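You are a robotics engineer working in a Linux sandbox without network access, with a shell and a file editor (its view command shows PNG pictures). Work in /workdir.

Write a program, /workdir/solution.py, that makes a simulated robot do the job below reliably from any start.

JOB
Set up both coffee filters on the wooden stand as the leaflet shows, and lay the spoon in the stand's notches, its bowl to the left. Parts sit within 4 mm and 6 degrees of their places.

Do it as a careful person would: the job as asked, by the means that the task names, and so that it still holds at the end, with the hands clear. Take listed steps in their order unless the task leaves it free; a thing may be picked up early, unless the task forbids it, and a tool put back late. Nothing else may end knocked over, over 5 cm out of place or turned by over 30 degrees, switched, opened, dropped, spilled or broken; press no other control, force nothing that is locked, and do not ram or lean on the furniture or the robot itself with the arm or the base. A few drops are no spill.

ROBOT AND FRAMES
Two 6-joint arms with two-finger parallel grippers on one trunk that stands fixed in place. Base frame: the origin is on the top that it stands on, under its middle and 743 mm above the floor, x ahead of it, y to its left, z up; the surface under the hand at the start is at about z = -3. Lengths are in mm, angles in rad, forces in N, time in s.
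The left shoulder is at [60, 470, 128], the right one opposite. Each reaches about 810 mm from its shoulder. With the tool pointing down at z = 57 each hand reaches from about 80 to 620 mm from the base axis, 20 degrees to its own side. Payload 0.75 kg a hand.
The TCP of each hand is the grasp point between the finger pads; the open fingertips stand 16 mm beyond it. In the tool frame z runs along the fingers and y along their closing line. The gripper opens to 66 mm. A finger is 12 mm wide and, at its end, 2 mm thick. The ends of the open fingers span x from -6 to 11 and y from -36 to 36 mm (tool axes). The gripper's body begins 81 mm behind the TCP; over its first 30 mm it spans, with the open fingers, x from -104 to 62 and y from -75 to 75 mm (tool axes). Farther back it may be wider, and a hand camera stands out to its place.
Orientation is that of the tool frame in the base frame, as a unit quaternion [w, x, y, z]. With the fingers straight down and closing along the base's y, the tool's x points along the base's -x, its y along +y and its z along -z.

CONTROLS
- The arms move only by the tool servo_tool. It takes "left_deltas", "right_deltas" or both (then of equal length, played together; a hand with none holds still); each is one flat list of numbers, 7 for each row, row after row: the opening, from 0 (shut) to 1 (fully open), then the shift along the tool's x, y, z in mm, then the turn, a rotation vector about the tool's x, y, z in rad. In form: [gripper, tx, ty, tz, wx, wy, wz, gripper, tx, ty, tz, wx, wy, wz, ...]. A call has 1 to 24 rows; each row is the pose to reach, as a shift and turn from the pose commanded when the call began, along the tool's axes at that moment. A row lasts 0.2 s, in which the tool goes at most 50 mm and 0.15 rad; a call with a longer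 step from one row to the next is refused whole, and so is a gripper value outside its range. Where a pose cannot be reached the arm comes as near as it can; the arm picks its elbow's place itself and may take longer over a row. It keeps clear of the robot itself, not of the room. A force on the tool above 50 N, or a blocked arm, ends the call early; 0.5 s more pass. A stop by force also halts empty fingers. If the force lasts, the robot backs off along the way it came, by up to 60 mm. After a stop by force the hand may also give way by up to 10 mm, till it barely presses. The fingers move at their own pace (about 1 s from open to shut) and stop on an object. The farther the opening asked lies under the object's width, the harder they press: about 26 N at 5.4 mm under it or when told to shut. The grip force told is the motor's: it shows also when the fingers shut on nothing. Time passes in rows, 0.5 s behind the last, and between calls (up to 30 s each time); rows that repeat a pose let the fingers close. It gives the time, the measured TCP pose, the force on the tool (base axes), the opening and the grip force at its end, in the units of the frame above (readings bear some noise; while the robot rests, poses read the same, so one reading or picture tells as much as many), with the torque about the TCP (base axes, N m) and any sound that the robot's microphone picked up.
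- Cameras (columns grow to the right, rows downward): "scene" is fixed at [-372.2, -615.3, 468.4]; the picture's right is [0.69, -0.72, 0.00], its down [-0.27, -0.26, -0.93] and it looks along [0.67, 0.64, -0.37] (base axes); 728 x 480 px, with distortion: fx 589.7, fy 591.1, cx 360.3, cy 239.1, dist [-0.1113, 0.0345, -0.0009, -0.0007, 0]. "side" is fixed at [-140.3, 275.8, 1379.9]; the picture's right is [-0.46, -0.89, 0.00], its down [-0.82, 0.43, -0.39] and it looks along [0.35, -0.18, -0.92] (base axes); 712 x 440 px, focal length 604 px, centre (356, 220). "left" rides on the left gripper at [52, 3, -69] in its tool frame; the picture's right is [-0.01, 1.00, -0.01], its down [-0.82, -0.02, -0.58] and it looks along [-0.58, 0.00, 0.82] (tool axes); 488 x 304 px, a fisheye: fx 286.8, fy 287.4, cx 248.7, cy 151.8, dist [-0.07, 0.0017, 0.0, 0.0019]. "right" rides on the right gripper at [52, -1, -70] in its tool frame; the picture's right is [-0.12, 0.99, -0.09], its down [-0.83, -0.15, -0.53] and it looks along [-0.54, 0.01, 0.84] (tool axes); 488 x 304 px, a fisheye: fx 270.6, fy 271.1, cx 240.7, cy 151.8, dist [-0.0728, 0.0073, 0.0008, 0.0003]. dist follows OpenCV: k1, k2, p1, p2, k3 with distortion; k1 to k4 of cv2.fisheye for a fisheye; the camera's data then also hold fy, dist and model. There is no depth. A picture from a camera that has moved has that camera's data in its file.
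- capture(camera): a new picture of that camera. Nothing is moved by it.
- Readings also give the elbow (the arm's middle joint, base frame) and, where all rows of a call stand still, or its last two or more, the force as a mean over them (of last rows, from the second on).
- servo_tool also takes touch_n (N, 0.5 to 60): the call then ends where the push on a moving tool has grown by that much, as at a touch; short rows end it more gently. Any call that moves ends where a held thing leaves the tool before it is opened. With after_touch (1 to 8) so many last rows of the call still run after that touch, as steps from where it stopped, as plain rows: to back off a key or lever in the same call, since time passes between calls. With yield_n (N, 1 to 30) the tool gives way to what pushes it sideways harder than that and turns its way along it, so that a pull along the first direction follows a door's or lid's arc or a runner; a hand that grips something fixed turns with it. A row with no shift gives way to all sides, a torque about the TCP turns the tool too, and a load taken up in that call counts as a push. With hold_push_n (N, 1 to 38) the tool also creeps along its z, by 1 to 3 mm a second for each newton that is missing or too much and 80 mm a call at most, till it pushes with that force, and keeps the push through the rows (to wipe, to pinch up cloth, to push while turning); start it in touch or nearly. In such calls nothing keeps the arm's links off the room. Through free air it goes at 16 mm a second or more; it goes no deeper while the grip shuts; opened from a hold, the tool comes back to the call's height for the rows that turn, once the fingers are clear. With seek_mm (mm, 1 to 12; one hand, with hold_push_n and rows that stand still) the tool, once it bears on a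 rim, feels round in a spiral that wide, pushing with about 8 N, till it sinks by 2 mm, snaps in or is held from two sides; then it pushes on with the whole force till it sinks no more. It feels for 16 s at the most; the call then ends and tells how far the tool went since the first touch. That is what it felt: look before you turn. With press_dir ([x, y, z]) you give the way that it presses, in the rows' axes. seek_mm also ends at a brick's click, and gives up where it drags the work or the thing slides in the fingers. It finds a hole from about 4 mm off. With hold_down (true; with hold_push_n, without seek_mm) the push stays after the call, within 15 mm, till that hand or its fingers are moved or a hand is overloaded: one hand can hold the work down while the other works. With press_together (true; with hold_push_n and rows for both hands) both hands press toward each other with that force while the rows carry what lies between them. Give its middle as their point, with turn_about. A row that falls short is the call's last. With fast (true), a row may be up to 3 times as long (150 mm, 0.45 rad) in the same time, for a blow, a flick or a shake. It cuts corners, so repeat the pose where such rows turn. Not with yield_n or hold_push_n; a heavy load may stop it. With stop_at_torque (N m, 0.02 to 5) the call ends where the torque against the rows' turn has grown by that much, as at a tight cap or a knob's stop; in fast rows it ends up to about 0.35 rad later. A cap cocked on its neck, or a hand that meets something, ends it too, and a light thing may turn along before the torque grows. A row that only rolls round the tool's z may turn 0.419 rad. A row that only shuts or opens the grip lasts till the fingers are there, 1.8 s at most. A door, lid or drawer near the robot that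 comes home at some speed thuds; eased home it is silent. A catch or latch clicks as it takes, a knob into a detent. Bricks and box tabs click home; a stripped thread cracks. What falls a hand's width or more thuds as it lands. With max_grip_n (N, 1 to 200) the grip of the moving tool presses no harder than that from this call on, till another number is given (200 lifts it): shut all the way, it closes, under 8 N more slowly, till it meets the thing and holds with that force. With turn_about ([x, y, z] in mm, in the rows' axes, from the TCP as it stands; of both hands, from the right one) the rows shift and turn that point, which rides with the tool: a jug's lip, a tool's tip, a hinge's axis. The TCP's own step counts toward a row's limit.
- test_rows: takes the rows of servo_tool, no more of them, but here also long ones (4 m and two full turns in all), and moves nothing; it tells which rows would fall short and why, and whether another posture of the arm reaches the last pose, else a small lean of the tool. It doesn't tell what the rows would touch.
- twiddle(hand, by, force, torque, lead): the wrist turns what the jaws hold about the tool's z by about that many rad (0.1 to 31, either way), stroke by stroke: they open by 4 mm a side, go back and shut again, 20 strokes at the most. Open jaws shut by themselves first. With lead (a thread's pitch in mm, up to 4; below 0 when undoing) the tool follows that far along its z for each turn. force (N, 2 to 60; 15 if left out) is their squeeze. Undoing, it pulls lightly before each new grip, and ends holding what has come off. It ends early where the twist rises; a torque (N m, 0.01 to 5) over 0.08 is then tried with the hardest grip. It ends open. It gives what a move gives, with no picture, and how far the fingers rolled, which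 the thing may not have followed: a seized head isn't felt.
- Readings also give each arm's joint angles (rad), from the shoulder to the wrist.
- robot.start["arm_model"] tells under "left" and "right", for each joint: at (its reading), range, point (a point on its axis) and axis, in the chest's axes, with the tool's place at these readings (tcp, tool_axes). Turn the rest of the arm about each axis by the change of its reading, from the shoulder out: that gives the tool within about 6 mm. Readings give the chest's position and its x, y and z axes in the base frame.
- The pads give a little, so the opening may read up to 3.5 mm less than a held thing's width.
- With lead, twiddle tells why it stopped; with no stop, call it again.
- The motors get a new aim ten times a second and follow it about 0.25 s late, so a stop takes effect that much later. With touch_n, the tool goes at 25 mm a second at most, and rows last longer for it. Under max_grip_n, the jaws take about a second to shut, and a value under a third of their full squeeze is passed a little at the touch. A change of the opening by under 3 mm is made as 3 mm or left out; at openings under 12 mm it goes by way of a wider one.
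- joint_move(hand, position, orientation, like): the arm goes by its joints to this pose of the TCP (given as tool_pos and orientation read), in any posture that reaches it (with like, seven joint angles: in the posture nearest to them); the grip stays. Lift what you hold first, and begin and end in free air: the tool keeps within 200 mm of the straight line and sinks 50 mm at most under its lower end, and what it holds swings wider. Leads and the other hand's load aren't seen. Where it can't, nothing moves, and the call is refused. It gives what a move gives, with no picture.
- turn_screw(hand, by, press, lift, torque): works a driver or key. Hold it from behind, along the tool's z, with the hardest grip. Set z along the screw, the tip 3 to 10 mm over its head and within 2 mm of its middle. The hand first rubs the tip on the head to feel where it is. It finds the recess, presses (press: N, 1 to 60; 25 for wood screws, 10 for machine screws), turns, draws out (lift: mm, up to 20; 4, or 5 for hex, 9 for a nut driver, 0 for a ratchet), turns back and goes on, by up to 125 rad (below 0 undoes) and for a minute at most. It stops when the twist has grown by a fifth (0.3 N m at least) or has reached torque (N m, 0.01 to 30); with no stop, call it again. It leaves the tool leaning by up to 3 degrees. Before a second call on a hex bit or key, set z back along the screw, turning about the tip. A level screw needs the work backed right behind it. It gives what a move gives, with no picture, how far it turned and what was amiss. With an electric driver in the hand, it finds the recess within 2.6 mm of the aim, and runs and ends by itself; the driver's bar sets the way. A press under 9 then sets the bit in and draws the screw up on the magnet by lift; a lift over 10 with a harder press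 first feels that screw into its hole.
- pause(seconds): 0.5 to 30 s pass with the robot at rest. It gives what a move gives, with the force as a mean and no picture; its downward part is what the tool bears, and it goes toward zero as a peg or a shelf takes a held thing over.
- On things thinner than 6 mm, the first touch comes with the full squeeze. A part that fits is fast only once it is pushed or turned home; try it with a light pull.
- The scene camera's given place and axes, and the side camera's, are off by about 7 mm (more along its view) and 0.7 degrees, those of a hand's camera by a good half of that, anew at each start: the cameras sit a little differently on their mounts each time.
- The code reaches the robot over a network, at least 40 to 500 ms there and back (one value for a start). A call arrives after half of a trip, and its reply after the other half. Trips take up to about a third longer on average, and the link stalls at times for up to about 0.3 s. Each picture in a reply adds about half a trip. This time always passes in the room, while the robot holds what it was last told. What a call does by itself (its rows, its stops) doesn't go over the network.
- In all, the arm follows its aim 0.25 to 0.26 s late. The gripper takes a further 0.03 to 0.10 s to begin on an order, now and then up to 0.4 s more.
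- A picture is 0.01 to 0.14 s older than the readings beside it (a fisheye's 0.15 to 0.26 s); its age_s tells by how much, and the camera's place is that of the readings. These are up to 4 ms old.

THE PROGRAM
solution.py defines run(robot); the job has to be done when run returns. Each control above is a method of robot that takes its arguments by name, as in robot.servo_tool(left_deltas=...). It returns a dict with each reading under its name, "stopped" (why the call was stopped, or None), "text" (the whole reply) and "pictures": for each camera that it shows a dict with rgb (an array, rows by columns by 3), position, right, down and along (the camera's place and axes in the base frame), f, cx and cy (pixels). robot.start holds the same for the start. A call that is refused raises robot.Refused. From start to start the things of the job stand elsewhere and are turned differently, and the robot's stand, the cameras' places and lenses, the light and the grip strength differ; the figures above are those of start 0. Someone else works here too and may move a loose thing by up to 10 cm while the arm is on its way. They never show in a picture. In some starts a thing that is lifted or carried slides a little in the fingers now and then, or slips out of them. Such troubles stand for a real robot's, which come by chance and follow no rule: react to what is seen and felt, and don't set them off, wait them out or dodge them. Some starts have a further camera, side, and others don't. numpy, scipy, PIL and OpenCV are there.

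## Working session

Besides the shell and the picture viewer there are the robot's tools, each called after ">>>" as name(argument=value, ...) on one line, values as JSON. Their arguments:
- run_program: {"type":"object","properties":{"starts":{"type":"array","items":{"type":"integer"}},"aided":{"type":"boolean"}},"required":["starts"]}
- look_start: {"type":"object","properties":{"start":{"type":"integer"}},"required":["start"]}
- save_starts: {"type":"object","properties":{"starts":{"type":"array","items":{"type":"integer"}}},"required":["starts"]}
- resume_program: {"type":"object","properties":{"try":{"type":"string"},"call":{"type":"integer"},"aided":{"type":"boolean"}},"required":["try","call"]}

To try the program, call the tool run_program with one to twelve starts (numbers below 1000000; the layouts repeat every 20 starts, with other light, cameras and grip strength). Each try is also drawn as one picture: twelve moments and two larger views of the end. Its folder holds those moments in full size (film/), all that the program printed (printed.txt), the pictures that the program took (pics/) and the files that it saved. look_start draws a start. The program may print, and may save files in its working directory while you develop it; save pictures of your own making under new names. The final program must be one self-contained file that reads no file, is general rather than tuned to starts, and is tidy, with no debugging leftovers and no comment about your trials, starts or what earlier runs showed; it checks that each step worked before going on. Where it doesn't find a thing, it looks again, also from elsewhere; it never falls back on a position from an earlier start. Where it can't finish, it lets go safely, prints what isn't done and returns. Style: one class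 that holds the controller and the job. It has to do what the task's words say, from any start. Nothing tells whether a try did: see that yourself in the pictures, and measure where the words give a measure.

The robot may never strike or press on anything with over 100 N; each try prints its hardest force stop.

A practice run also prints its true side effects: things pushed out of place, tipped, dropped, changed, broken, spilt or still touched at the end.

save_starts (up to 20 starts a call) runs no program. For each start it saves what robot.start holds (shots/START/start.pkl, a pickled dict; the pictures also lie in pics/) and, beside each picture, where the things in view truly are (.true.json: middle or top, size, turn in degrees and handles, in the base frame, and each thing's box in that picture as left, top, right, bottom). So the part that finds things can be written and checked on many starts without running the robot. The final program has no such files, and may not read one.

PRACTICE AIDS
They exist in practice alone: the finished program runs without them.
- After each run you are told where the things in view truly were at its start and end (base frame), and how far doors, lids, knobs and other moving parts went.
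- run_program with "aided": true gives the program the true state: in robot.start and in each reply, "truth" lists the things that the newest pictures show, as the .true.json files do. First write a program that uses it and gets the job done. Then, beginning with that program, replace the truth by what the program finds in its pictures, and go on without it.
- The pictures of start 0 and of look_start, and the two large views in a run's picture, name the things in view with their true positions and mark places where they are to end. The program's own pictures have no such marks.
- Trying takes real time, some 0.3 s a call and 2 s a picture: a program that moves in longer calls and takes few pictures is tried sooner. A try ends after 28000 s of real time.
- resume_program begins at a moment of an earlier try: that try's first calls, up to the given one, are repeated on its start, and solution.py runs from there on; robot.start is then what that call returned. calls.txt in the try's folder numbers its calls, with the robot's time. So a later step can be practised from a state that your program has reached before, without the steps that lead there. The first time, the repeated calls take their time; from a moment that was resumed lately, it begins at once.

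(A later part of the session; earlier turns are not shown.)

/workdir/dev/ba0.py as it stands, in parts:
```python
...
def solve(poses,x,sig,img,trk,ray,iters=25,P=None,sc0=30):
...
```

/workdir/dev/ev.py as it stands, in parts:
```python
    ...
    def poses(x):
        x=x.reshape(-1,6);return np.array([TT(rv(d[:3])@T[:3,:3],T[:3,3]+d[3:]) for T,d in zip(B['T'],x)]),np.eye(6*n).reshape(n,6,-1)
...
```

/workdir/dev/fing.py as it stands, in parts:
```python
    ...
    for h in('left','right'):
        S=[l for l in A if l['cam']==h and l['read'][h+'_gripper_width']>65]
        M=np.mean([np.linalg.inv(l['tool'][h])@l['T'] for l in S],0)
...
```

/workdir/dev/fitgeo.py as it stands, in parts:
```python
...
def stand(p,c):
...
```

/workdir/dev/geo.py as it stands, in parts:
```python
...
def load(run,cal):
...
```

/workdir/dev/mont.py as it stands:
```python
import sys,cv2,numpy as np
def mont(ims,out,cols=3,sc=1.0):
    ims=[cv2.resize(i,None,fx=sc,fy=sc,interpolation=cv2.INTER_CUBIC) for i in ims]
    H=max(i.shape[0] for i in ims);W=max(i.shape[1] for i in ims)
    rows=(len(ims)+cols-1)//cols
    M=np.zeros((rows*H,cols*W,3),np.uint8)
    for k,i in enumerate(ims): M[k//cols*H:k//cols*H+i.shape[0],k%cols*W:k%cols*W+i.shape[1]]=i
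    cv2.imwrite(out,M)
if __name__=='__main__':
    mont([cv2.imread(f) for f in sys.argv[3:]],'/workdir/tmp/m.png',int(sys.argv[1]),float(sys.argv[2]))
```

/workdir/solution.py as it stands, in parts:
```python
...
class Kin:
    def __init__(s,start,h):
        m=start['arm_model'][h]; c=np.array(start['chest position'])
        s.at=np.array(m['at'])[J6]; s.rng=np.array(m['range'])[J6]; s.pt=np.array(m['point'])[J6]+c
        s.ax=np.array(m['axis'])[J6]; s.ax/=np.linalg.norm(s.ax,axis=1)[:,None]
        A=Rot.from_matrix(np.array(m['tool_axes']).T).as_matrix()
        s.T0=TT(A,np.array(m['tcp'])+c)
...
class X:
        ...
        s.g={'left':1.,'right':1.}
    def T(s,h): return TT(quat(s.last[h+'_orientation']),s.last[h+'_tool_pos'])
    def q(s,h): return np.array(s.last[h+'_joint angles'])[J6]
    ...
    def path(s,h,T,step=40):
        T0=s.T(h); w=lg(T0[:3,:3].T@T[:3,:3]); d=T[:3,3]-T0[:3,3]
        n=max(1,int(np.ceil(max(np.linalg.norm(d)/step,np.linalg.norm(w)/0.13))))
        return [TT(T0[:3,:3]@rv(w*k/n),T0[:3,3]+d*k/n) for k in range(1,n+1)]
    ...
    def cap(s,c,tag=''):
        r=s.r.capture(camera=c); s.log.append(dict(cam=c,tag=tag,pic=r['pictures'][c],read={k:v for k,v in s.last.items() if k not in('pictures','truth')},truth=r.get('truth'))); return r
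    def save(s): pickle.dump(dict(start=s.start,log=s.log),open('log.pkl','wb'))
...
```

View /workdir/tmp/m.png

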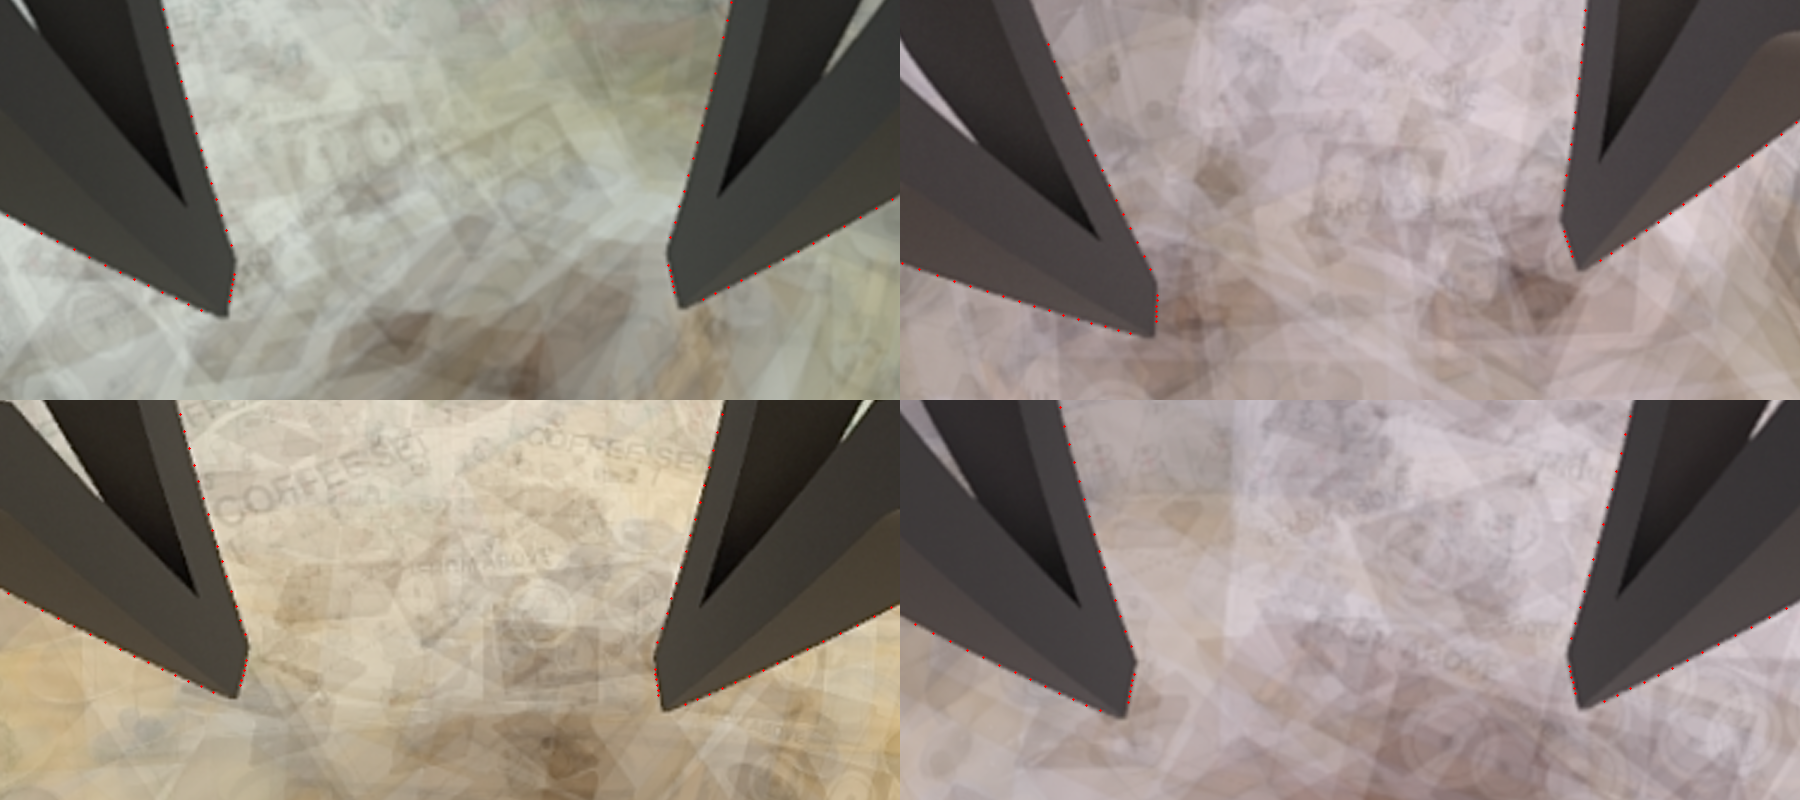

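```bash
cd /workdir; mkdir -p src
cat > src/10_head.py <<'E'
"""Set up two drip coffee filters and their spoon on the wooden stand.

The arms first photograph the table and calibrate themselves from those pictures.
Every thing is then found, grasped, set down and checked by fitting its known edges
to pictures of the hand cameras. Lengths are in mm, angles in rad, poses are 4 x 4.
"""
from types import SimpleNamespace as Record

import cv2
import numpy as np
from numpy.linalg import inv, norm
from scipy import ndimage, sparse
from scipy.sparse.csgraph import connected_components
from scipy.spatial.transform import Rotation

DEG = np.pi / 180
X, Y, Z = np.eye(3)

# The robot.
MOVING_JOINTS = [0, 1, 3, 4, 5, 6]
JOINT_PLAY = np.array([0.13, 0.75, 0.55, 0.28, 0.35, 0.3]) * DEG  # lag by friction, each way
TOOL_DOWN = np.diag([-1.0, 1.0, -1.0, 1.0])
FINGERTIP = np.array([3.0, 0.0, 16.0])
# Cuts through a finger: z, x from, x to, and y from, y to counted from the pad's end.
FINGER = np.array([[16, -1.8, 7.8, 0, 2.3], [6, -6.3, 9.7, 1.4, 7], [-4, -10.8, 11.6, 2.8, 11.7],
                   [-14, -15.3, 13.4, 4.2, 16.3], [-25, -20.2, 15.5, 5.8, 21.5],
                   [-31, -23, 19, 6, 24], [-38, -27, 27, 6.5, 27], [-46, -30, 30, 7, 29],
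                   [-58, -26, 25, 7, 29], [-75, -24, 20, 7, 30]])
# Expected errors of an arm: joint zeros, base turn and shift, camera turn and shift.
ARM_SPREAD = np.r_[np.array([1.3, 0.2, 0.25, 3, 2.2, 2.5]) * DEG,
                   [0.15 * DEG] * 3, [1.6] * 3, [0.2 * DEG] * 3, [0.2] * 3]
E
cat > src/20_geo.py <<'E'


# ---------------------------------------------------------------- poses and kinematics

def pose(turn=(0, 0, 0), shift=(0, 0, 0)):
    """Poses from rotation vectors and positions."""
    turn, shift = np.broadcast_arrays(np.asarray(turn, float), np.asarray(shift, float))
    result = np.tile(np.eye(4), turn.shape[:-1] + (1, 1))
    matrices = Rotation.from_rotvec(turn.reshape(-1, 3).copy()).as_matrix()
    result[..., :3, :3] = matrices.reshape(turn.shape + (3,))
    result[..., :3, 3] = shift
    return result


def turn_of(poses):
    """Rotation vectors of poses."""
    vectors = Rotation.from_matrix(poses[..., :3, :3].reshape(-1, 3, 3)).as_rotvec()
    return vectors.reshape(poses.shape[:-2] + (3,))


def moved(poses, shift):
    """Poses shifted along the base's axes."""
    return pose(shift=shift) @ poses


def about(point, motion):
    """The motion, with its turn made about the point."""
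    return pose(shift=point) @ motion @ pose(shift=-np.asarray(point))


def transform(poses, points):
    return points @ np.swapaxes(poses[..., :3, :3], -1, -2) + poses[..., None, :3, 3]


def unit(vectors):
    return vectors / np.maximum(norm(vectors, axis=-1, keepdims=True), 1e-12)


def wrap(angle):
    return (angle + np.pi) % (2 * np.pi) - np.pi


def bearing(vectors):
    return np.arctan2(vectors[..., 1], vectors[..., 0])


def tilt_of(frame):
    return np.arccos(np.clip(frame[2, 2], -1, 1))


def forward(arm, joints):
    """Tool poses of the nominal arm, and how they turn and shift with each joint."""
    turns = pose(arm.axes * (joints - arm.at)[..., None])
    links = about(arm.points, turns)
    frame, axes, points = np.tile(np.eye(4), joints.shape[:-1] + (1, 1)), [], []
    for j in range(6):
        axes.append(frame[..., :3, :3] @ arm.axes[j])
        points.append(frame[..., :3, :3] @ arm.points[j] + frame[..., :3, 3])
        frame = frame @ links[..., j, :, :]
    tool, axes, points = frame @ arm.tool, np.stack(axes, -2), np.stack(points, -2)
    twists = np.concatenate([axes, np.cross(axes, tool[..., None, :3, 3] - points)], -1)
    return tool, np.swapaxes(twists, -1, -2)


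def backward(arm, tools, guess):
    """Joint angles of the nominal arm for tool poses, and which of them were found."""
    joints = np.array(np.broadcast_to(guess, tools.shape[:-2] + (6,)))
    weight = np.array([200.0, 200, 200, 1, 1, 1])
    for _ in range(20):
        reached, jacobian = forward(arm, joints)
        error = weight * np.concatenate([turn_of(tools @ inv(reached)),
                                         (tools - reached)[..., :3, 3]], -1)
        found = np.abs(error).max(-1) < 0.02
        if found.all():
            break
        rows = np.swapaxes(jacobian, -1, -2) * weight
        normal = rows @ np.swapaxes(rows, -1, -2) + 10 * np.eye(6)
        step = np.linalg.solve(normal, rows @ error[..., None])[..., 0]
        joints += step / np.maximum(1, 2 * np.abs(step).max(-1, keepdims=True))
    return joints, found


def base_error(arm):
    return about(arm.points[0], pose(arm.errors[6:9], arm.errors[9:12]))


def tool_at(arm, joints):
    """Where the tool truly is at these joint readings."""
    return base_error(arm) @ forward(arm, joints + arm.errors[:6])[0]


def camera_on_tool(arm):
    return about(FINGERTIP, pose(arm.errors[12:15], arm.errors[15:])) @ arm.mount


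def to_polar(arm, tools):
    """Tool poses as bearing and distance from the shoulder, height, twist and two leans."""
    outward = tools[..., :3, 3] - arm.points[1]
    level = tools @ TOOL_DOWN
    heading = np.arctan2(level[..., 1, 0] - level[..., 0, 1], level[..., 0, 0] + level[..., 1, 1])
    lean = turn_of(pose(-heading[..., None] * Z) @ level)
    return np.stack([bearing(outward), norm(outward[..., :2], axis=-1), tools[..., 2, 3],
                     wrap(heading - bearing(outward)), lean[..., 0], lean[..., 1]], -1)


def from_polar(arm, polar):
    angle, distance, height, twist, roll, pitch = np.moveaxis(np.asarray(polar)[..., None], -2, 0)
    place = arm.points[1] * (X + Y) + distance * (np.cos(angle) * X + np.sin(angle) * Y) + height * Z
    return pose((angle + twist) * Z, place) @ pose(roll * X + pitch * Y) @ TOOL_DOWN


def joints_for(arm, tools):
    """Joint readings that truly bring the tool to these poses, and their room to the limits."""
    nominal = inv(base_error(arm)) @ tools
    polar = to_polar(arm, nominal)
    guess = np.tile([0, 0.2, 1.5, 0, 1.4, 0], tools.shape[:-2] + (1,))
    guess[..., 0], guess[..., 5] = -arm.side * polar[..., 0], arm.side * polar[..., 3]
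    joints, found = backward(arm, nominal, guess)
    joints -= arm.errors[:6]
    room = np.minimum(joints - arm.limits[:, 0], arm.limits[:, 1] - joints).min(-1)
    return joints, np.where(found, room, -1.0)


def read_tool(reading, name):
    w, x, y, z = reading[name + "_orientation"]
    return pose(Rotation.from_quat([x, y, z, w]).as_rotvec(), reading[name + "_tool_pos"])


def read_camera(picture):
    axes = np.transpose([picture["right"], picture["down"], picture["along"]])
    return pose(Rotation.from_matrix(axes).as_rotvec(), picture["position"])


def make_arm(start, name):
    model, chest = start["arm_model"][name], np.array(start["chest position"])
    at, limits, points, axes = (np.array(model[key], float)[MOVING_JOINTS]
                                for key in ("at", "range", "point", "axis"))
    limits += [0.05, -0.05]
    limits[[2, 4], 0] = 0.5, 0.3  # keep elbow and wrist bent
    turn = Rotation.from_matrix(np.transpose(model["tool_axes"])).as_rotvec()
    return Record(name=name, side=1 if name == "left" else -1, at=at, limits=limits,
                  points=points + chest, axes=unit(axes), tool=pose(turn, model["tcp"] + chest),
                  mount=inv(read_tool(start, name)) @ read_camera(start["pictures"][name]),
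                  errors=np.zeros(len(ARM_SPREAD)), joints=at.copy(), command=at.copy(),
                  opening=1.0, width=start[name + "_gripper_width"], load=None)


# ---------------------------------------------------------------- hand cameras

def distortion(lens, angle):
    return 1 + sum(k * angle ** (2 * n + 2) for n, k in enumerate(lens.dist))


def project(lens, camera, points):
    """Pixels of points, given in the same frame as the camera's pose."""
    local = (points - camera[:3, 3]) @ camera[:3, :3]
    angle = np.minimum(np.arctan2(norm(local[..., :2], axis=-1), local[..., 2]), 1.5)
    return unit(local[..., :2]) * (angle * distortion(lens, angle))[..., None] * lens.focal + lens.centre


def sight_lines(lens, pixels):
    """Unit vectors in the camera's frame through the pixels."""
    flat = (pixels - lens.centre) / lens.focal
    angle = radius = norm(flat, axis=-1, keepdims=True)
    for _ in range(8):
        angle = radius / distortion(lens, angle)
    return np.concatenate([unit(flat) * np.sin(angle), np.cos(angle)], -1)


def sample(image, pixels, mode=cv2.INTER_LINEAR):
    """The image at a two-dimensional array of pixels; zero outside."""
    return cv2.remap(image, pixels.astype(np.float32), None, mode)


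def finger_corners(width):
    """Corners of the cuts through both fingers, as finger x cut x corner x 3."""
    return np.array([[[(x, side * (width / 2 + 0.15 + y), z) for x in (x0, x1) for y in (y0, y1)]
                      for z, x0, x1, y0, y1 in FINGER] for side in (-1, 1)])


def free_pixels(view):
    """The part of a picture that the fingers and the lens's rim leave free."""
    rows, columns = view.tone.shape[:2]
    free = np.zeros((rows, columns), np.uint8)
    cv2.circle(free, (columns // 2, rows // 2), int(0.53 * columns), 1, -1)
    for finger in project(view.lens, camera_on_tool(view.arm), finger_corners(view.width)):
        for cuts in zip(finger, finger[1:]):
            cv2.fillConvexPoly(free, cv2.convexHull(np.vstack(cuts).round().astype(np.int32)), 0)
    return cv2.erode(free, np.ones((9, 9)), borderValue=0)


def make_view(arm, picture):
    lens = Record(focal=np.array([picture["f"], picture["fy"]]), dist=picture["dist"],
                  centre=np.array([picture["cx"], picture["cy"]]))
    view = Record(arm=arm, lens=lens, width=arm.width, rgb=picture["rgb"],
                  tone=np.sqrt(picture["rgb"].astype(np.float32) / 255),
                  joints=backward(arm, read_camera(picture) @ inv(arm.mount), arm.joints)[0])
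    view.free = free_pixels(view)
    place_view(view)
    return view


def place_view(view):
    view.tool = tool_at(view.arm, view.joints)
    view.camera = view.tool @ camera_on_tool(view.arm)
E
cat > mk <<'E'
#!/bin/bash
# ./mk [hook files] : builds main.py (final) and solution.py (main + hooks)
cd /workdir; cat src/*.py > main.py; cat main.py "$@" > solution.py; python3 -c "import ast;ast.parse(open('solution.py').read())"
E
chmod +x mk; ./mk
cat > dev/design.py <<'E'
import sys,pickle; sys.path[:0]=['.','dev']
from main import *
from mont import mont
np.set_printoptions(precision=2,suppress=True,linewidth=180)
D=pickle.load(open('runs/005_start2/log.pkl','rb'));st=D['start'];ims=[]
for h in('left','right'):
    arm=make_arm(st,h);print(to_polar(arm,arm.tool),joints_for(arm,from_polar(arm,to_polar(arm,arm.tool))),arm.at)
for i in(0,1,3):
    l=D['log'][i];arm.width=l['read']['right_gripper_width'];v=make_view(arm,l['pic']);im=(v.tone[:,:,::-1]*255).astype(np.uint8);im[...,2][v.free==0]//=2;ims.append(im)
arm.width=66;v=make_view(arm,D['log'][0]['pic'])
M=pose(-35*DEG*Y,(52,0,-70))@pose(90*DEG*Z);arm.mount=M;free=free_pixels(v).astype(np.float32);free=cv2.erode(free,np.ones((31,31)),borderValue=0)
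gx,gy=np.meshgrid(np.arange(-60,620,15.),np.arange(-600,120,15.));P=np.dstack([gx,gy,0*gx+20])
W=(np.hypot(gx-60,gy+470)>110)&(np.hypot(gx,gy)>70)&~((gx<140)&(gy<-370))&~((gx>520)&(gy>-150))
W=W*np.where(gy>0,.3,1)*np.where((gy<-530)|(gx>560),.4,1)
C=np.array([(a*DEG,r,z,t*DEG,0,p*DEG) for a in range(0,91,15) for r in(220,280,340,400,460) for z in(220,280) for t in range(-150,151,30) for p in(0,12,25)])
T=from_polar(arm,C);q,room=joints_for(arm,T);p=T[:,:3,3]
ok=(room>.08)&(np.hypot(p[:,0],p[:,1])>210)&((p[:,2]>270)|(p[:,0]<340));C,T=C[ok],T[ok];print(len(C))
cov=[]
for t in T:
    c=t@M;d=P-c[:3,3];n=norm(d,axis=-1);cov.append(sample(free,project(v.lens,c,P))*np.minimum(1,330/n)*(-d[...,2]/n)*(-d[...,2]/n>.6))
cov=np.array(cov);N=12;sel=[]
f=lambda tot:((1-np.exp(-tot/1.1))*W).sum((-1,-2))
for k in range(N*4):
    if k>=N: sel.pop(0)
    sel.append(int(f(cov[sel].sum(0)+cov).argmax()))
for s in sorted(sel,key=lambda s:(C[s,3],C[s,0])): print((C[s]/[DEG,1,1,DEG,DEG,DEG]).round())
tot=cov[sel].sum(0);print(np.percentile(tot[W>.9],[0,2,10,50]),np.percentile((cov[sel]>0).sum(0)[W>.9],[0,2,10,50]))
ims.append(cv2.resize(cv2.applyColorMap(np.uint8(np.clip(tot*(W>0)*60,0,255)),2),None,fx=6,fy=6,interpolation=0))
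mont(ims,'tmp/m.png',4,.8)
E
time python3 dev/design.py
```

```text
[ -0.9  422.7  218.5    0.89   0.01   0.01] (array([0.9 , 0.23, 1.3 , 0.  , 1.63, 0.89]), array(0.52)) [0.9  0.23 1.3  0.   1.63 0.89]
[  0.9  430.72 218.2   -0.9   -0.01   0.01] (array([0.9 , 0.26, 1.26, 0.  , 1.64, 0.89]), array(0.51)) [0.9  0.26 1.26 0.   1.64 0.9 ]
1343
[ 15. 340. 280. -60.   0.  25.]
[ 60. 220. 280. -30.   0.  12.]
[ 30. 220. 280.  30.   0.  12.]
[ 45. 280. 280.  30.   0.  12.]
[  0. 280. 280.  60.   0.  12.]
[ 45. 280. 280.  60.   0.  12.]
[ 60. 400. 280.  60.   0.   0.]
[ 60. 280. 280.  60.   0.  12.]
[  0. 460. 280.  90.   0.  12.]
[  0. 460. 280.  90.   0.  25.]
[ 60. 340. 280.  90.   0.  25.]
[ 60. 280. 280. 120.   0.  25.]
[0.91 1.75 2.37 3.42] [2. 3. 4. 5.]
real	0m2.261s
user	0m1.833s
sys	0m0.398s
```

View /workdir/tmp/m.png

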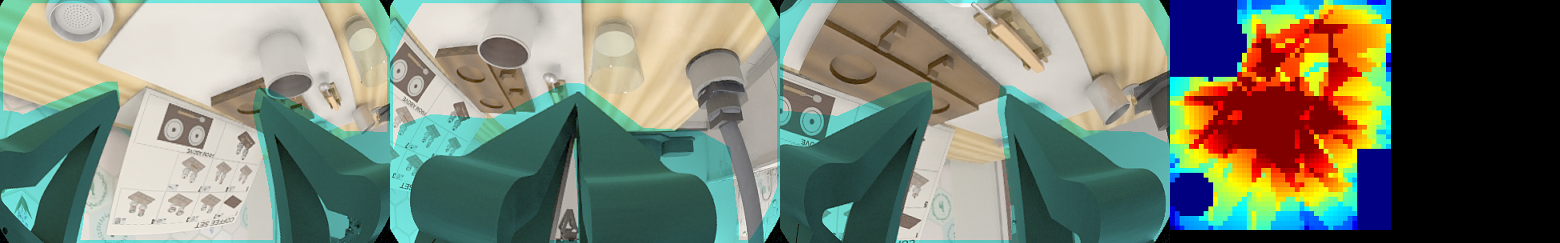

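```bash
cd /workdir; python3 - <<'E'
s=open('src/10_head.py').read()
s=s.replace("""[-31, -23, 19, 6, 24], [-38, -27, 27, 6.5, 27], [-46, -30, 30, 7, 29],
                   [-58, -26, 25, 7, 29], [-75, -24, 20, 7, 30]])""","""[-31, -23, 18, 6, 24], [-38, -27, 23, 6.5, 26], [-46, -30, 27, 7, 28],
                   [-58, -26, 24, 7, 28], [-75, -24, 20, 7, 30]])""")
s+='''# Survey poses: bearing, distance, height, twist and pitch, for the right arm, in degrees and mm.
SURVEY = [(55, 440, 260, -20, 0), (65, 440, 230, -60, 0), (65, 440, 250, -85, 15),
          (60, 220, 280, -30, 12), (15, 340, 280, -60, 25), (35, 320, 220, 0, -15),
          (30, 220, 280, 30, 12), (0, 280, 280, 60, 12), (0, 460, 280, 90, 25),
          (5, 450, 280, 80, 5), (60, 280, 280, 120, 25), (60, 340, 280, 90, 25),
          (60, 400, 280, 60, 0), (60, 280, 280, 60, 12), (45, 280, 280, 30, 12)]
'''
open('src/10_head.py','w').write(s)
s=open('src/20_geo.py').read()
s=s.replace("joints=at.copy(), command=at.copy(),\n","joints=at.copy(), lead=np.zeros(6),\n                  stuck=np.zeros(6, bool),")
s=s.replace("stuck=np.zeros(6, bool),                  opening","stuck=np.zeros(6, bool), opening")
open('src/20_geo.py','w').write(s)
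E
cat > src/70_ctl.py <<'E'


class CoffeeSetter:
    """The controller of both arms and the job."""

    def __init__(self, robot):
        self.robot = robot
        self.arms = [make_arm(robot.start, name) for name in ("left", "right")]

    # ------------------------------------------------------------ controller

    def send(self, arm, steps, **options):
        """Shift the joints' command by each row of steps; tell whether all were played."""
        before, done = arm.joints, np.zeros(6)
        for first in range(0, len(steps), 20):
            chunk = steps[first:first + 20]
            deltas = (inv(forward(arm, before + arm.lead + done)[0])
                      @ forward(arm, before + arm.lead + chunk)[0])
            rows = np.c_[np.full(len(chunk), arm.opening), deltas[:, :3, 3], turn_of(deltas)]
            reply = self.robot.servo_tool(**{arm.name + "_deltas": rows.ravel().tolist()}, **options)
            arm.joints = backward(arm, read_tool(reply, arm.name),
                                  np.array(reply[arm.name + "_joint angles"])[MOVING_JOINTS])[0]
            arm.width, done = reply[arm.name + "_gripper_width"], chunk[-1]
            if reply["stopped"]:
                arm.lead = np.zeros(6)
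                return False
        went = arm.joints - before
        slid = np.abs(went) > np.maximum(0.4 * JOINT_PLAY, 0.4 * np.abs(done))
        arm.lead = np.clip(arm.lead + done - went, -JOINT_PLAY, JOINT_PLAY)
        return True

    def follow(self, arm, path, rest=1):
        """Run along joint waypoints, leading each joint by its friction."""
        start, lead, steps = arm.joints, arm.lead, []
        for previous, joints in zip([start, *path], path):
            lead = np.clip(lead + 3 * (joints - previous), -JOINT_PLAY, JOINT_PLAY)
            steps.append(joints - start + lead - arm.lead)
        finished = self.send(arm, np.array(steps + steps[-1:] * rest))
        if finished:
            arm.lead = lead
        return finished

    def nudge(self, arm, step):
        """Try a small step of the joints, taking up their slack without overshooting."""
        way, before = np.sign(step), arm.joints
        slack = 0.5 * (JOINT_PLAY - way * arm.lead) + 0.2 * JOINT_PLAY * arm.stuck
        finished = self.send(arm, np.tile(step + way * slack, (2, 1)))
        went = (arm.joints - before) * way
        arm.stuck = went < 0.4 * np.abs(step)
        arm.lead = np.where(went > 0.3 * JOINT_PLAY, way * JOINT_PLAY, arm.lead)
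        return finished

    def settle(self, arm, goal, point, within=0.4, height=1.5):
        """Bring a point of the tool to its place; tell how far aside it stays."""
        wanted = joints_for(arm, goal)[0]
        arm.stuck[:] = False
        for _ in range(20):
            tool = tool_at(arm, arm.joints)
            error = ((goal - tool) @ np.r_[point, 1])[:3]
            step = wanted - arm.joints
            if np.abs(step[[2, 3, 5]]).max() > 0.7 * DEG:
                step[np.abs(step) < 0.2 * DEG] = 0
            elif norm(error[:2]) < within and abs(error[2]) < height:
                break
            else:
                # Waist, shoulder and wrist suffice for a point; friction holds the rest still.
                jacobian = forward(arm, arm.joints + arm.errors[:6])[1][:, [0, 1, 4]]
                levers = jacobian[3:] + np.cross(jacobian[:3].T, tool[:3, :3] @ point).T
                turns = np.linalg.solve(levers, error)
                needed = np.abs(turns) * norm(levers, axis=0) / (within, height, within)
                active = needed >= min(0.65, needed.max())
                weight = np.array([1, 1, within / height / 3])
                step = np.zeros(6)
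                step[np.array([0, 1, 4])[active]] = np.linalg.lstsq(
                    levers[:, active] * weight[:, None], error * weight, rcond=None)[0]
            self.nudge(arm, np.clip(step, -2 * DEG, 2 * DEG))
        return norm(((goal - tool_at(arm, arm.joints)) @ np.r_[point, 1])[:2])

    def swing(self, arm, goal, pace=40, rest=1):
        """Move round the shoulder to a tool pose."""
        first, last = to_polar(arm, tool_at(arm, arm.joints)), to_polar(arm, goal)
        change = np.abs(last - first)
        length = norm([change[0] * max(first[1], last[1]), change[1], change[2]])
        rows = int(max(length / pace, (change[0] + norm(change[3:])) / 0.115) * np.pi / 2) + 2
        share = (1 - np.cos(np.linspace(0, np.pi, rows + 1)[1:, None])) / 2
        path, room = joints_for(arm, from_polar(arm, first + share * (last - first)))
        if room.min() < -0.04:
            return False
        return self.follow(arm, path, rest)

    def look(self, arm):
        return make_view(arm, self.robot.capture(camera=arm.name)["pictures"][arm.name])

    def station(self, arm, angle, distance, height, twist, pitch):
        mirror = -arm.side * DEG
        return from_polar(arm, [angle * mirror, distance, height, twist * mirror, 0, pitch * DEG])

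    def park(self, arm):
        self.swing(arm, self.station(arm, 0, 280, 280, 30, 0))

    def survey(self):
        views = []
        self.park(self.arms[1])
        for arm in self.arms:
            for station in SURVEY:
                if self.swing(arm, self.station(arm, *station), rest=4):
                    views.append(self.look(arm))
                else: print('failed',station)
            self.park(arm)
        return views
E
cat > dev/hook1.py <<'E'

import pickle
def run(robot):
    c=CoffeeSetter(robot); log=[]
    cap=robot.capture; sv=robot.servo_tool; n=[0]; last=[None]
    class R:
        start=robot.start; Refused=robot.Refused
        def capture(s,camera):
            r=cap(camera=camera); log.append((camera,r['pictures'][camera],last[0])); return r
        def servo_tool(s,**k):
            n[0]+=1; r=sv(**k); last[0]=r
            if r['stopped']: print('STOP',r['stopped'])
            return r
    c.robot=R()
    c.survey()
    pickle.dump(dict(start=robot.start,log=log),open('survey.pkl','wb'))
    rng=np.random.default_rng(0);out=[]
    for arm in c.arms:
        for k in range(4):
            g=c.station(arm,rng.uniform(62,66),rng.uniform(300,560),rng.uniform(140,190),rng.uniform(-30,30),-20)
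            c.swing(arm,moved(g,30*Z));c.swing(arm,g,pace=15,rest=2)
            e0=(g-tool_at(arm,arm.joints))[:3,3];n[0]=0
            e=c.settle(arm,g,np.array([0,0,50.]));out.append(f'{norm(e0[:2]):.1f}/{e0[2]:.0f}:{n[0]}'+(f'!{e:.1f}' if e>.4 else ''))
        c.park(arm)
    print(' '.join(out))
E
./mk dev/hook1.py
```

```text
(no output)
```

>>> run_program(starts=[0,1,3,4,7,8,10,12])

```text
start 0: the program ran to its end; ended at 319 s after 204 calls; force stops 0; side effects: none; picture: runs/009_start0/film.png
truly, at the start (base frame, mm): wooden coffee stand middle [324.0, 5.0, 19.0], turned -93.0 degrees; coffee glass middle [145.0, 312.0, 37.0], turned -16.0 degrees; filter plate middle [380.0, 204.0, 16.0], turned 145.0 degrees; filter cup middle [311.0, 311.0, 34.0], turned 113.0 degrees; coffee press disc middle [442.0, 418.0, 13.0], turned -1.0 degrees; filter lid middle [226.0, 145.0, 19.0], turned -26.0 degrees; coffee glass middle [523.0, -280.0, 32.0], turned -49.0 degrees; filter plate middle [195.0, -356.0, 8.0], turned -16.0 degrees; filter cup middle [222.0, -236.0, 34.0], turned -4.0 degrees; coffee press disc middle [128.0, -249.0, 20.0], turned 174.0 degrees; filter lid middle [104.0, -159.0, 9.0], turned -45.0 degrees; coffee spoon middle [208.0, 7.0, 24.0], turned -94.0 degrees; white board middle [286.0, 7.0, 2.0], turned -93.0 degrees; spoon rest middle [206.0, -20.0, 16.0], turned -94.0 degrees; coffee set leaflet middle [545.0, 9.0, 130.0], turned -95.0 degrees
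truly, at the end (base frame, mm): wooden coffee stand middle [324.0, 5.0, 19.0], turned -93.0 degrees; coffee glass middle [145.0, 312.0, 37.0], turned -16.0 degrees; filter plate middle [380.0, 204.0, 16.0], turned 145.0 degrees; filter cup middle [311.0, 311.0, 34.0], turned 113.0 degrees; coffee press disc middle [442.0, 418.0, 13.0], turned -1.0 degrees; filter lid middle [226.0, 145.0, 19.0], turned -26.0 degrees; coffee glass middle [523.0, -280.0, 32.0], turned -49.0 degrees; filter plate middle [195.0, -356.0, 8.0], turned -16.0 degrees; filter cup middle [222.0, -236.0, 34.0], turned -4.0 degrees; coffee press disc middle [128.0, -249.0, 20.0], turned 174.0 degrees; filter lid middle [104.0, -159.0, 9.0], turned -45.0 degrees; coffee spoon middle [208.0, 7.0, 24.0], turned -94.0 degrees; light switch rocker middle [701.0, 504.0, 500.0], turned to 7.0 degrees (shut -7.0, open 7.0)
truly, parts that move: light switch rocker turns from -7 (shut) to 7 (open) degrees: 7 at the start, 7 to 7 on the way, 7 at the end
0.9/-1:16 1.7/7:12 0.5/4:2 2.5/3:20!1.1 2.6/3:15 2.2/2:20!1.9 0.7/1:20 1.9/2:6

start 1: the program ran to its end; ended at 290 s after 150 calls; force stops 0; side effects: none; picture: runs/009_start1/film.png
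truly, at the start (base frame, mm): wooden coffee stand middle [330.0, -71.0, 11.0], turned -92.0 degrees; coffee glass middle [395.0, 168.0, 34.0], turned -86.0 degrees; filter plate middle [333.0, 278.0, 1.0], turned 10.0 degrees; filter cup middle [124.0, 141.0, 16.0], turned -113.0 degrees; coffee press disc middle [0.0, 99.0, 5.0], turned -138.0 degrees; filter lid middle [278.0, 168.0, 12.0], turned -50.0 degrees; coffee glass middle [315.0, -325.0, 34.0], turned 53.0 degrees; filter plate middle [436.0, -397.0, 4.0], turned 17.0 degrees; filter cup middle [363.0, -249.0, 26.0], turned 29.0 degrees; coffee press disc middle [267.0, 96.0, 15.0], turned -132.0 degrees; filter lid middle [122.0, -280.0, 4.0], turned 91.0 degrees; coffee spoon middle [211.0, -71.0, 17.0], turned 90.0 degrees; white board middle [290.0, -70.0, -5.0], turned -92.0 degrees; spoon rest middle [211.0, -45.0, 9.0], turned 90.0 degrees; coffee set leaflet middle [545.0, -102.0, 123.0], turned -92.0 degrees
truly, at the end (base frame, mm): wooden coffee stand middle [330.0, -71.0, 11.0], turned -92.0 degrees; coffee glass middle [395.0, 168.0, 34.0], turned -86.0 degrees; filter plate middle [333.0, 278.0, 1.0], turned 10.0 degrees; filter cup middle [124.0, 141.0, 16.0], turned -113.0 degrees; coffee press disc middle [0.0, 99.0, 5.0], turned -138.0 degrees; filter lid middle [278.0, 168.0, 12.0], turned -50.0 degrees; coffee glass middle [315.0, -325.0, 34.0], turned 53.0 degrees; filter plate middle [436.0, -397.0, 4.0], turned 17.0 degrees; filter cup middle [363.0, -249.0, 26.0], turned 29.0 degrees; coffee press disc middle [267.0, 96.0, 15.0], turned -132.0 degrees; filter lid middle [122.0, -280.0, 4.0], turned 91.0 degrees; coffee spoon middle [211.0, -71.0, 17.0], turned 90.0 degrees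; light switch rocker middle [691.0, 438.0, 493.0], turned to 7.0 degrees (shut -7.0, open 7.0)
truly, parts that move: light switch rocker turns from -7 (shut) to 7 (open) degrees: 7 at the start, 7 to 7 on the way, 7 at the end
1.7/-1:4 0.9/3:5 0.7/4:13 1.4/3:6 3.7/3:2 1.9/3:8 0.5/1:9 0.3/3:10

start 3: the program ran to its end; ended at 268 s after 153 calls; force stops 0; side effects: none; picture: runs/009_start3/film.png
truly, at the start (base frame, mm): wooden coffee stand middle [380.0, -6.0, 13.0], turned -87.0 degrees; coffee glass middle [441.0, 177.0, 38.0], turned 32.0 degrees; filter plate middle [477.0, 298.0, 7.0], turned 113.0 degrees; filter cup middle [367.0, 169.0, 29.0], turned 25.0 degrees; coffee press disc middle [182.0, 331.0, 14.0], turned -86.0 degrees; filter lid middle [192.0, 102.0, 10.0], turned 8.0 degrees; coffee glass middle [206.0, -370.0, 33.0], turned 145.0 degrees; filter plate middle [428.0, -186.0, 10.0], turned 7.0 degrees; filter cup middle [264.0, -146.0, 29.0], turned 36.0 degrees; coffee press disc middle [329.0, -394.0, 7.0], turned -104.0 degrees; filter lid middle [198.0, -269.0, 8.0], turned 6.0 degrees; coffee spoon middle [257.0, -11.0, 19.0], turned 93.0 degrees; spoon rest middle [255.0, 18.0, 10.0], turned 93.0 degrees; white board middle [344.0, -6.0, -5.0], turned -87.0 degrees; coffee set leaflet middle [608.0, 17.0, 123.0], turned -85.0 degrees
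truly, at the end (base frame, mm): wooden coffee stand middle [380.0, -6.0, 13.0], turned -87.0 degrees; coffee glass middle [441.0, 177.0, 38.0], turned 32.0 degrees; filter plate middle [477.0, 298.0, 7.0], turned 113.0 degrees; filter cup middle [367.0, 169.0, 29.0], turned 25.0 degrees; coffee press disc middle [182.0, 331.0, 14.0], turned -86.0 degrees; filter lid middle [192.0, 102.0, 10.0], turned 8.0 degrees; coffee glass middle [206.0, -370.0, 33.0], turned 145.0 degrees; filter plate middle [428.0, -186.0, 10.0], turned 7.0 degrees; filter cup middle [264.0, -146.0, 29.0], turned 36.0 degrees; coffee press disc middle [329.0, -394.0, 7.0], turned -104.0 degrees; filter lid middle [198.0, -269.0, 8.0], turned 6.0 degrees; coffee spoon middle [257.0, -11.0, 19.0], turned 93.0 degrees; light switch rocker middle [704.0, 531.0, 493.0], turned to 7.0 degrees (shut -7.0, open 7.0)
truly, parts that move: light switch rocker turns from -7 (shut) to 7 (open) degrees: 7 at the start, 7 to 7 on the way, 7 at the end
failed (55, 440, 260, -20, 0)
0.8/-0:4 2.0/5:16 0.4/4:16 1.3/2:4 3.3/5:9 1.7/3:1 2.0/-0:8 3.1/2:5

start 4: the program ran to its end; ended at 284 s after 163 calls; force stops 2, the hardest at 59 N; side effects: none; picture: runs/009_start4/film.png
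truly, at the start (base frame, mm): wooden coffee stand middle [236.0, -31.0, 18.0], turned -97.0 degrees; coffee glass middle [186.0, 206.0, 43.0], turned -9.0 degrees; filter plate middle [201.0, 361.0, 6.0], turned -179.0 degrees; filter cup middle [272.0, 270.0, 34.0], turned -155.0 degrees; coffee press disc middle [80.0, 139.0, 22.0], turned 35.0 degrees; filter lid middle [31.0, 246.0, 9.0], turned -149.0 degrees; coffee glass middle [249.0, -199.0, 43.0], turned 15.0 degrees; filter plate middle [221.0, -329.0, 15.0], turned 32.0 degrees; filter cup middle [131.0, -186.0, 34.0], turned -56.0 degrees; coffee press disc middle [31.0, -219.0, 17.0], turned 70.0 degrees; filter lid middle [57.0, -319.0, 18.0], turned 57.0 degrees; coffee spoon middle [112.0, -4.0, 24.0], turned -101.0 degrees; coffee set leaflet middle [455.0, 14.0, 129.0], turned -95.0 degrees; white board middle [189.0, -26.0, 1.0], turned -93.0 degrees; spoon rest middle [107.0, -32.0, 15.0], turned -101.0 degrees
truly, at the end (base frame, mm): wooden coffee stand middle [236.0, -31.0, 18.0], turned -97.0 degrees; coffee glass middle [186.0, 206.0, 43.0], turned -9.0 degrees; filter plate middle [201.0, 361.0, 6.0], turned -179.0 degrees; filter cup middle [272.0, 270.0, 34.0], turned -155.0 degrees; coffee press disc middle [80.0, 139.0, 22.0], turned 35.0 degrees; filter lid middle [31.0, 246.0, 9.0], turned -149.0 degrees; coffee glass middle [249.0, -199.0, 43.0], turned 15.0 degrees; filter plate middle [221.0, -329.0, 15.0], turned 32.0 degrees; filter cup middle [131.0, -186.0, 34.0], turned -56.0 degrees; coffee press disc middle [31.0, -219.0, 17.0], turned 70.0 degrees; filter lid middle [57.0, -319.0, 18.0], turned 57.0 degrees; coffee spoon middle [112.0, -4.0, 24.0], turned -101.0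 degrees; light switch rocker middle [600.0, 484.0, 499.0], turned to 7.0 degrees (shut -7.0, open 7.0)
truly, parts that move: light switch rocker turns from -7 (shut) to 7 (open) degrees: 7 at the start, 7 to 7 on the way, 7 at the end
STOP stopped in row 9 (right hand): the force on the tool passed its limit at 59 N (the readings are from after the stop); the commanded pose is now the measured one
failed (0, 460, 280, 90, 25)
STOP stopped in row 5 (right hand): the force on the tool passed its limit at 52 N (the readings are from after the stop); the commanded pose is now the measured one
failed (5, 450, 280, 80, 5)
0.6/-0:20 0.7/1:8 1.1/2:12 2.1/4:2 1.0/1:18 2.4/1:5 1.4/0:1 1.5/1:6

start 7: the program ran to its end; ended at 380 s after 195 calls; force stops 0; side effects: none; picture: runs/009_start7/film.png
truly, at the start (base frame, mm): wooden coffee stand middle [367.0, 3.0, 14.0], turned -93.0 degrees; coffee glass middle [363.0, 273.0, 39.0], turned -2.0 degrees; filter plate middle [467.0, 289.0, 11.0], turned 75.0 degrees; filter cup middle [256.0, 397.0, 21.0], turned 142.0 degrees; coffee press disc middle [128.0, 112.0, 8.0], turned 45.0 degrees; filter lid middle [223.0, 308.0, 14.0], turned -45.0 degrees; coffee glass middle [508.0, -320.0, 29.0], turned 71.0 degrees; filter plate middle [157.0, -174.0, 8.0], turned 179.0 degrees; filter cup middle [216.0, -326.0, 27.0], turned 9.0 degrees; coffee press disc middle [164.0, -30.0, 14.0], turned 111.0 degrees; filter lid middle [314.0, -317.0, 14.0], turned 11.0 degrees; coffee spoon middle [240.0, 24.0, 20.0], turned 86.0 degrees; spoon rest middle [242.0, 53.0, 11.0], turned 86.0 degrees; white board middle [319.0, 8.0, -4.0], turned -95.0 degrees; coffee set leaflet middle [577.0, -36.0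, 124.0], turned -93.0 degrees
truly, at the end (base frame, mm): wooden coffee stand middle [367.0, 3.0, 14.0], turned -93.0 degrees; coffee glass middle [363.0, 273.0, 39.0], turned -2.0 degrees; filter plate middle [467.0, 289.0, 11.0], turned 75.0 degrees; filter cup middle [256.0, 397.0, 21.0], turned 142.0 degrees; coffee press disc middle [128.0, 112.0, 8.0], turned 45.0 degrees; filter lid middle [223.0, 308.0, 14.0], turned -45.0 degrees; coffee glass middle [508.0, -320.0, 29.0], turned 71.0 degrees; filter plate middle [157.0, -174.0, 8.0], turned 179.0 degrees; filter cup middle [216.0, -326.0, 27.0], turned 9.0 degrees; coffee press disc middle [164.0, -30.0, 14.0], turned 111.0 degrees; filter lid middle [314.0, -317.0, 14.0], turned 11.0 degrees; coffee spoon middle [240.0, 24.0, 20.0], turned 86.0 degrees
truly, parts that move: light switch rocker turns from -7 (shut) to 7 (open) degrees: 7 at the start, 7 to 7 on the way, 7 at the end
1.2/-2:20!0.9 0.8/3:2 2.5/2:19 2.2/2:4 1.8/2:20 1.6/4:12 0.7/1:19 2.0/2:6

start 8: the program ran to its end; ended at 294 s after 168 calls; force stops 0; side effects: none; picture: runs/009_start8/film.png
truly, at the start (base frame, mm): wooden coffee stand middle [398.0, 88.0, 13.0], turned -82.0 degrees; coffee glass middle [411.0, 260.0, 37.0], turned -80.0 degrees; filter plate middle [380.0, 354.0, 11.0], turned 54.0 degrees; filter cup middle [177.0, 376.0, 24.0], turned 44.0 degrees; coffee press disc middle [195.0, 460.0, 7.0], turned -83.0 degrees; filter lid middle [279.0, 248.0, 14.0], turned -79.0 degrees; coffee glass middle [399.0, -344.0, 27.0], turned -179.0 degrees; filter plate middle [509.0, -260.0, 8.0], turned -16.0 degrees; filter cup middle [169.0, -100.0, 19.0], turned -54.0 degrees; coffee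 press disc middle [464.0, -168.0, 17.0], turned 137.0 degrees; filter lid middle [296.0, -123.0, 14.0], turned 124.0 degrees; coffee spoon middle [270.0, 73.0, 19.0], turned -79.0 degrees; white board middle [348.0, 78.0, -4.0], turned -87.0 degrees; spoon rest middle [274.0, 52.0, 11.0], turned -80.0 degrees; coffee set leaflet middle [595.0, 133.0, 124.0], turned -86.0 degrees; red gift box left lid wing middle [281.0, -763.0, -7.0], turned to 0.0 degrees (shut 90.0, open 0.0)
truly, at the end (base frame, mm): wooden coffee stand middle [398.0, 88.0, 13.0], turned -82.0 degrees; coffee glass middle [411.0, 260.0, 37.0], turned -80.0 degrees; filter plate middle [380.0, 354.0, 11.0], turned 54.0 degrees; filter cup middle [177.0, 376.0, 24.0], turned 44.0 degrees; coffee press disc middle [195.0, 460.0, 7.0], turned -83.0 degrees; filter lid middle [279.0, 248.0, 14.0], turned -79.0 degrees; coffee glass middle [399.0, -344.0, 27.0], turned -179.0 degrees; filter plate middle [509.0, -260.0, 8.0], turned -16.0 degrees; filter cup middle [169.0, -100.0, 19.0], turned -54.0 degrees; coffee press disc middle [464.0, -168.0, 17.0], turned 137.0 degrees; filter lid middle [296.0, -123.0, 14.0], turned 124.0 degrees; coffee spoon middle [270.0, 73.0, 19.0], turned -79.0 degrees; red gift box left lid wing middle [281.0, -763.0, -7.0], turned to 0.0 degrees (shut 90.0, open 0.0); red gift box left inner wall middle [121.0, -688.0, -7.0], turned to -0.0 degrees (shut 90.0, open 0.0); red gift box left back ear middle [202.0, -760.0, -7.0], turned to 0.0 degrees (shut 90.0, open 0.0); light switch rocker middle [702.0, 620.0, 494.0], turned to 7.0 degrees (shut -7.0, open 7.0)
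truly, parts that move: red gift box left lid wing turns from 90 (shut) to 0 (open) degrees: 0 at the start, 0 to 0 on the way, 0 at the end; red gift box left inner wall turns from 90 (shut) to 0 (open) degrees: -0 at the start, -0 to -0 on the way, -0 at the end; red gift box left back ear turns from 90 (shut) to 0 (open) degrees: 0 at the start, 0 to 0 on the way, 0 at the end; red gift box left wall top turns from 90 (shut) to 0 (open) degrees: -0 at the start, -0 to -0 on the way, -0 at the end; light switch rocker turns from -7 (shut) to 7 (open) degrees: 7 at the start, 7 to 7 on the way, 7 at the end
0.5/-2:0 1.7/3:4 1.2/3:17 4.5/2:11 1.9/2:7 2.8/3:17 0.4/1:0 3.4/2:20!1.2

start 10: the program ran to its end; ended at 323 s after 182 calls; force stops 0; side effects: none; picture: runs/009_start10/film.png
truly, at the start (base frame, mm): wooden coffee stand middle [402.0, -61.0, 17.0], turned 84.0 degrees; coffee glass middle [314.0, 271.0, 39.0], turned 175.0 degrees; filter plate middle [373.0, 386.0, 6.0], turned -34.0 degrees; filter cup middle [318.0, 167.0, 32.0], turned -17.0 degrees; coffee press disc middle [124.0, 223.0, 11.0], turned 69.0 degrees; filter lid middle [220.0, 267.0, 17.0], turned -167.0 degrees; coffee glass middle [497.0, -241.0, 39.0], turned 153.0 degrees; filter plate middle [313.0, -352.0, 14.0], turned -116.0 degrees; filter cup middle [243.0, -235.0, 32.0], turned -9.0 degrees; coffee press disc middle [376.0, 95.0, 20.0], turned -35.0 degrees; filter lid middle [462.0, -367.0, 8.0], turned -176.0 degrees; coffee spoon middle [250.0, -9.0, 22.0], turned 96.0 degrees; white board middle [339.0, 0.0, 1.0], turned -84.0 degrees; spoon rest middle [248.0, 17.0, 14.0], turned 96.0 degrees; coffee set leaflet middle [597.0, 69.0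, 129.0], turned -85.0 degrees
truly, at the end (base frame, mm): wooden coffee stand middle [402.0, -61.0, 17.0], turned 84.0 degrees; coffee glass middle [314.0, 271.0, 39.0], turned 175.0 degrees; filter plate middle [373.0, 386.0, 6.0], turned -34.0 degrees; filter cup middle [318.0, 167.0, 32.0], turned -17.0 degrees; coffee press disc middle [124.0, 223.0, 11.0], turned 69.0 degrees; filter lid middle [220.0, 267.0, 17.0], turned -167.0 degrees; coffee glass middle [497.0, -241.0, 39.0], turned 153.0 degrees; filter plate middle [313.0, -352.0, 14.0], turned -116.0 degrees; filter cup middle [243.0, -235.0, 32.0], turned -9.0 degrees; coffee press disc middle [376.0, 95.0, 20.0], turned -35.0 degrees; filter lid middle [462.0, -367.0, 8.0], turned -176.0 degrees; coffee spoon middle [250.0, -9.0, 22.0], turned 96.0 degrees; light switch rocker middle [667.0, 558.0, 499.0], turned to 7.0 degrees (shut -7.0, open 7.0)
truly, parts that move: light switch rocker turns from -7 (shut) to 7 (open) degrees: 7 at the start, 7 to 7 on the way, 7 at the end
1.2/-2:3 2.5/0:13 1.0/4:20 2.7/3:3 1.0/1:20!0.9 3.0/2:8 1.1/2:2 4.0/2:20!1.0

start 12: the program ran to its end; ended at 331 s after 168 calls; force stops 0; side effects: none; picture: runs/009_start12/film.png
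truly, at the start (base frame, mm): wooden coffee stand middle [398.0, 78.0, 17.0], turned 92.0 degrees; coffee glass middle [105.0, 241.0, 32.0], turned 9.0 degrees; filter plate middle [406.0, 499.0, 7.0], turned -106.0 degrees; filter cup middle [383.0, 316.0, 33.0], turned 22.0 degrees; coffee press disc middle [301.0, 318.0, 21.0], turned -141.0 degrees; filter lid middle [234.0, 413.0, 18.0], turned -43.0 degrees; coffee glass middle [315.0, -267.0, 32.0], turned -82.0 degrees; filter plate middle [218.0, -144.0, 7.0], turned 33.0 degrees; filter cup middle [449.0, -258.0, 24.0], turned -13.0 degrees; coffee press disc middle [220.0, -7.0, 18.0], turned -107.0 degrees; filter lid middle [392.0, -137.0, 18.0], turned 13.0 degrees; coffee spoon middle [282.0, 132.0, 23.0], turned 111.0 degrees; spoon rest middle [272.0, 158.0, 15.0], turned 111.0 degrees; white board middle [352.0, 136.0, 1.0], turned -85.0 degrees; coffee set leaflet middle [599.0, 179.0, 128.0], turned -84.0 degrees
truly, at the end (base frame, mm): wooden coffee stand middle [398.0, 78.0, 17.0], turned 92.0 degrees; coffee glass middle [105.0, 241.0, 32.0], turned 9.0 degrees; filter plate middle [406.0, 499.0, 7.0], turned -106.0 degrees; filter cup middle [383.0, 316.0, 33.0], turned 22.0 degrees; coffee press disc middle [301.0, 318.0, 21.0], turned -141.0 degrees; filter lid middle [234.0, 413.0, 18.0], turned -43.0 degrees; coffee glass middle [315.0, -267.0, 32.0], turned -82.0 degrees; filter plate middle [218.0, -144.0, 7.0], turned 33.0 degrees; filter cup middle [449.0, -258.0, 24.0], turned -13.0 degrees; coffee press disc middle [220.0, -7.0, 18.0], turned -107.0 degrees; filter lid middle [392.0, -137.0, 18.0], turned 13.0 degrees; coffee spoon middle [282.0, 132.0, 23.0], turned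 111.0 degrees; red gift box left lid wing middle [314.0, -728.0, -3.0], turned to 0.0 degrees (shut 90.0, open 0.0); red gift box left inner wall middle [152.0, -659.0, -3.0], turned to -0.0 degrees (shut 90.0, open 0.0); red gift box left back ear middle [236.0, -728.0, -3.0], turned to 0.0 degrees (shut 90.0, open 0.0); red gift box left wall top middle [155.0, -691.0, -3.0], turned to -0.0 degrees (shut 90.0, open 0.0)
truly, parts that move: red gift box left lid wing turns from 90 (shut) to 0 (open) degrees: 0 at the start, 0 to 0 on the way, 0 at the end; red gift box left inner wall turns from 90 (shut) to 0 (open) degrees: -0 at the start, -0 to -0 on the way, -0 at the end; red gift box left back ear turns from 90 (shut) to 0 (open) degrees: 0 at the start, 0 to 0 on the way, 0 at the end; light switch rocker turns from -7 (shut) to 7 (open) degrees: 7 at the start, 7 to 7 on the way, 7 at the end; red gift box left outer wall turns from 90 (shut) to 0 (open) degrees: -0 at the start, -0 to -0 on the way, -0 at the end; red gift box left wall top turns from 90 (shut) to 0 (open) degrees: -0 at the start, -0 to -0 on the way, -0 at the end
1.0/-2:11 0.9/3:4 2.1/5:5 2.3/4:5 1.7/1:18 2.6/2:3 2.3/2:9 2.6/1:20!0.7
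```

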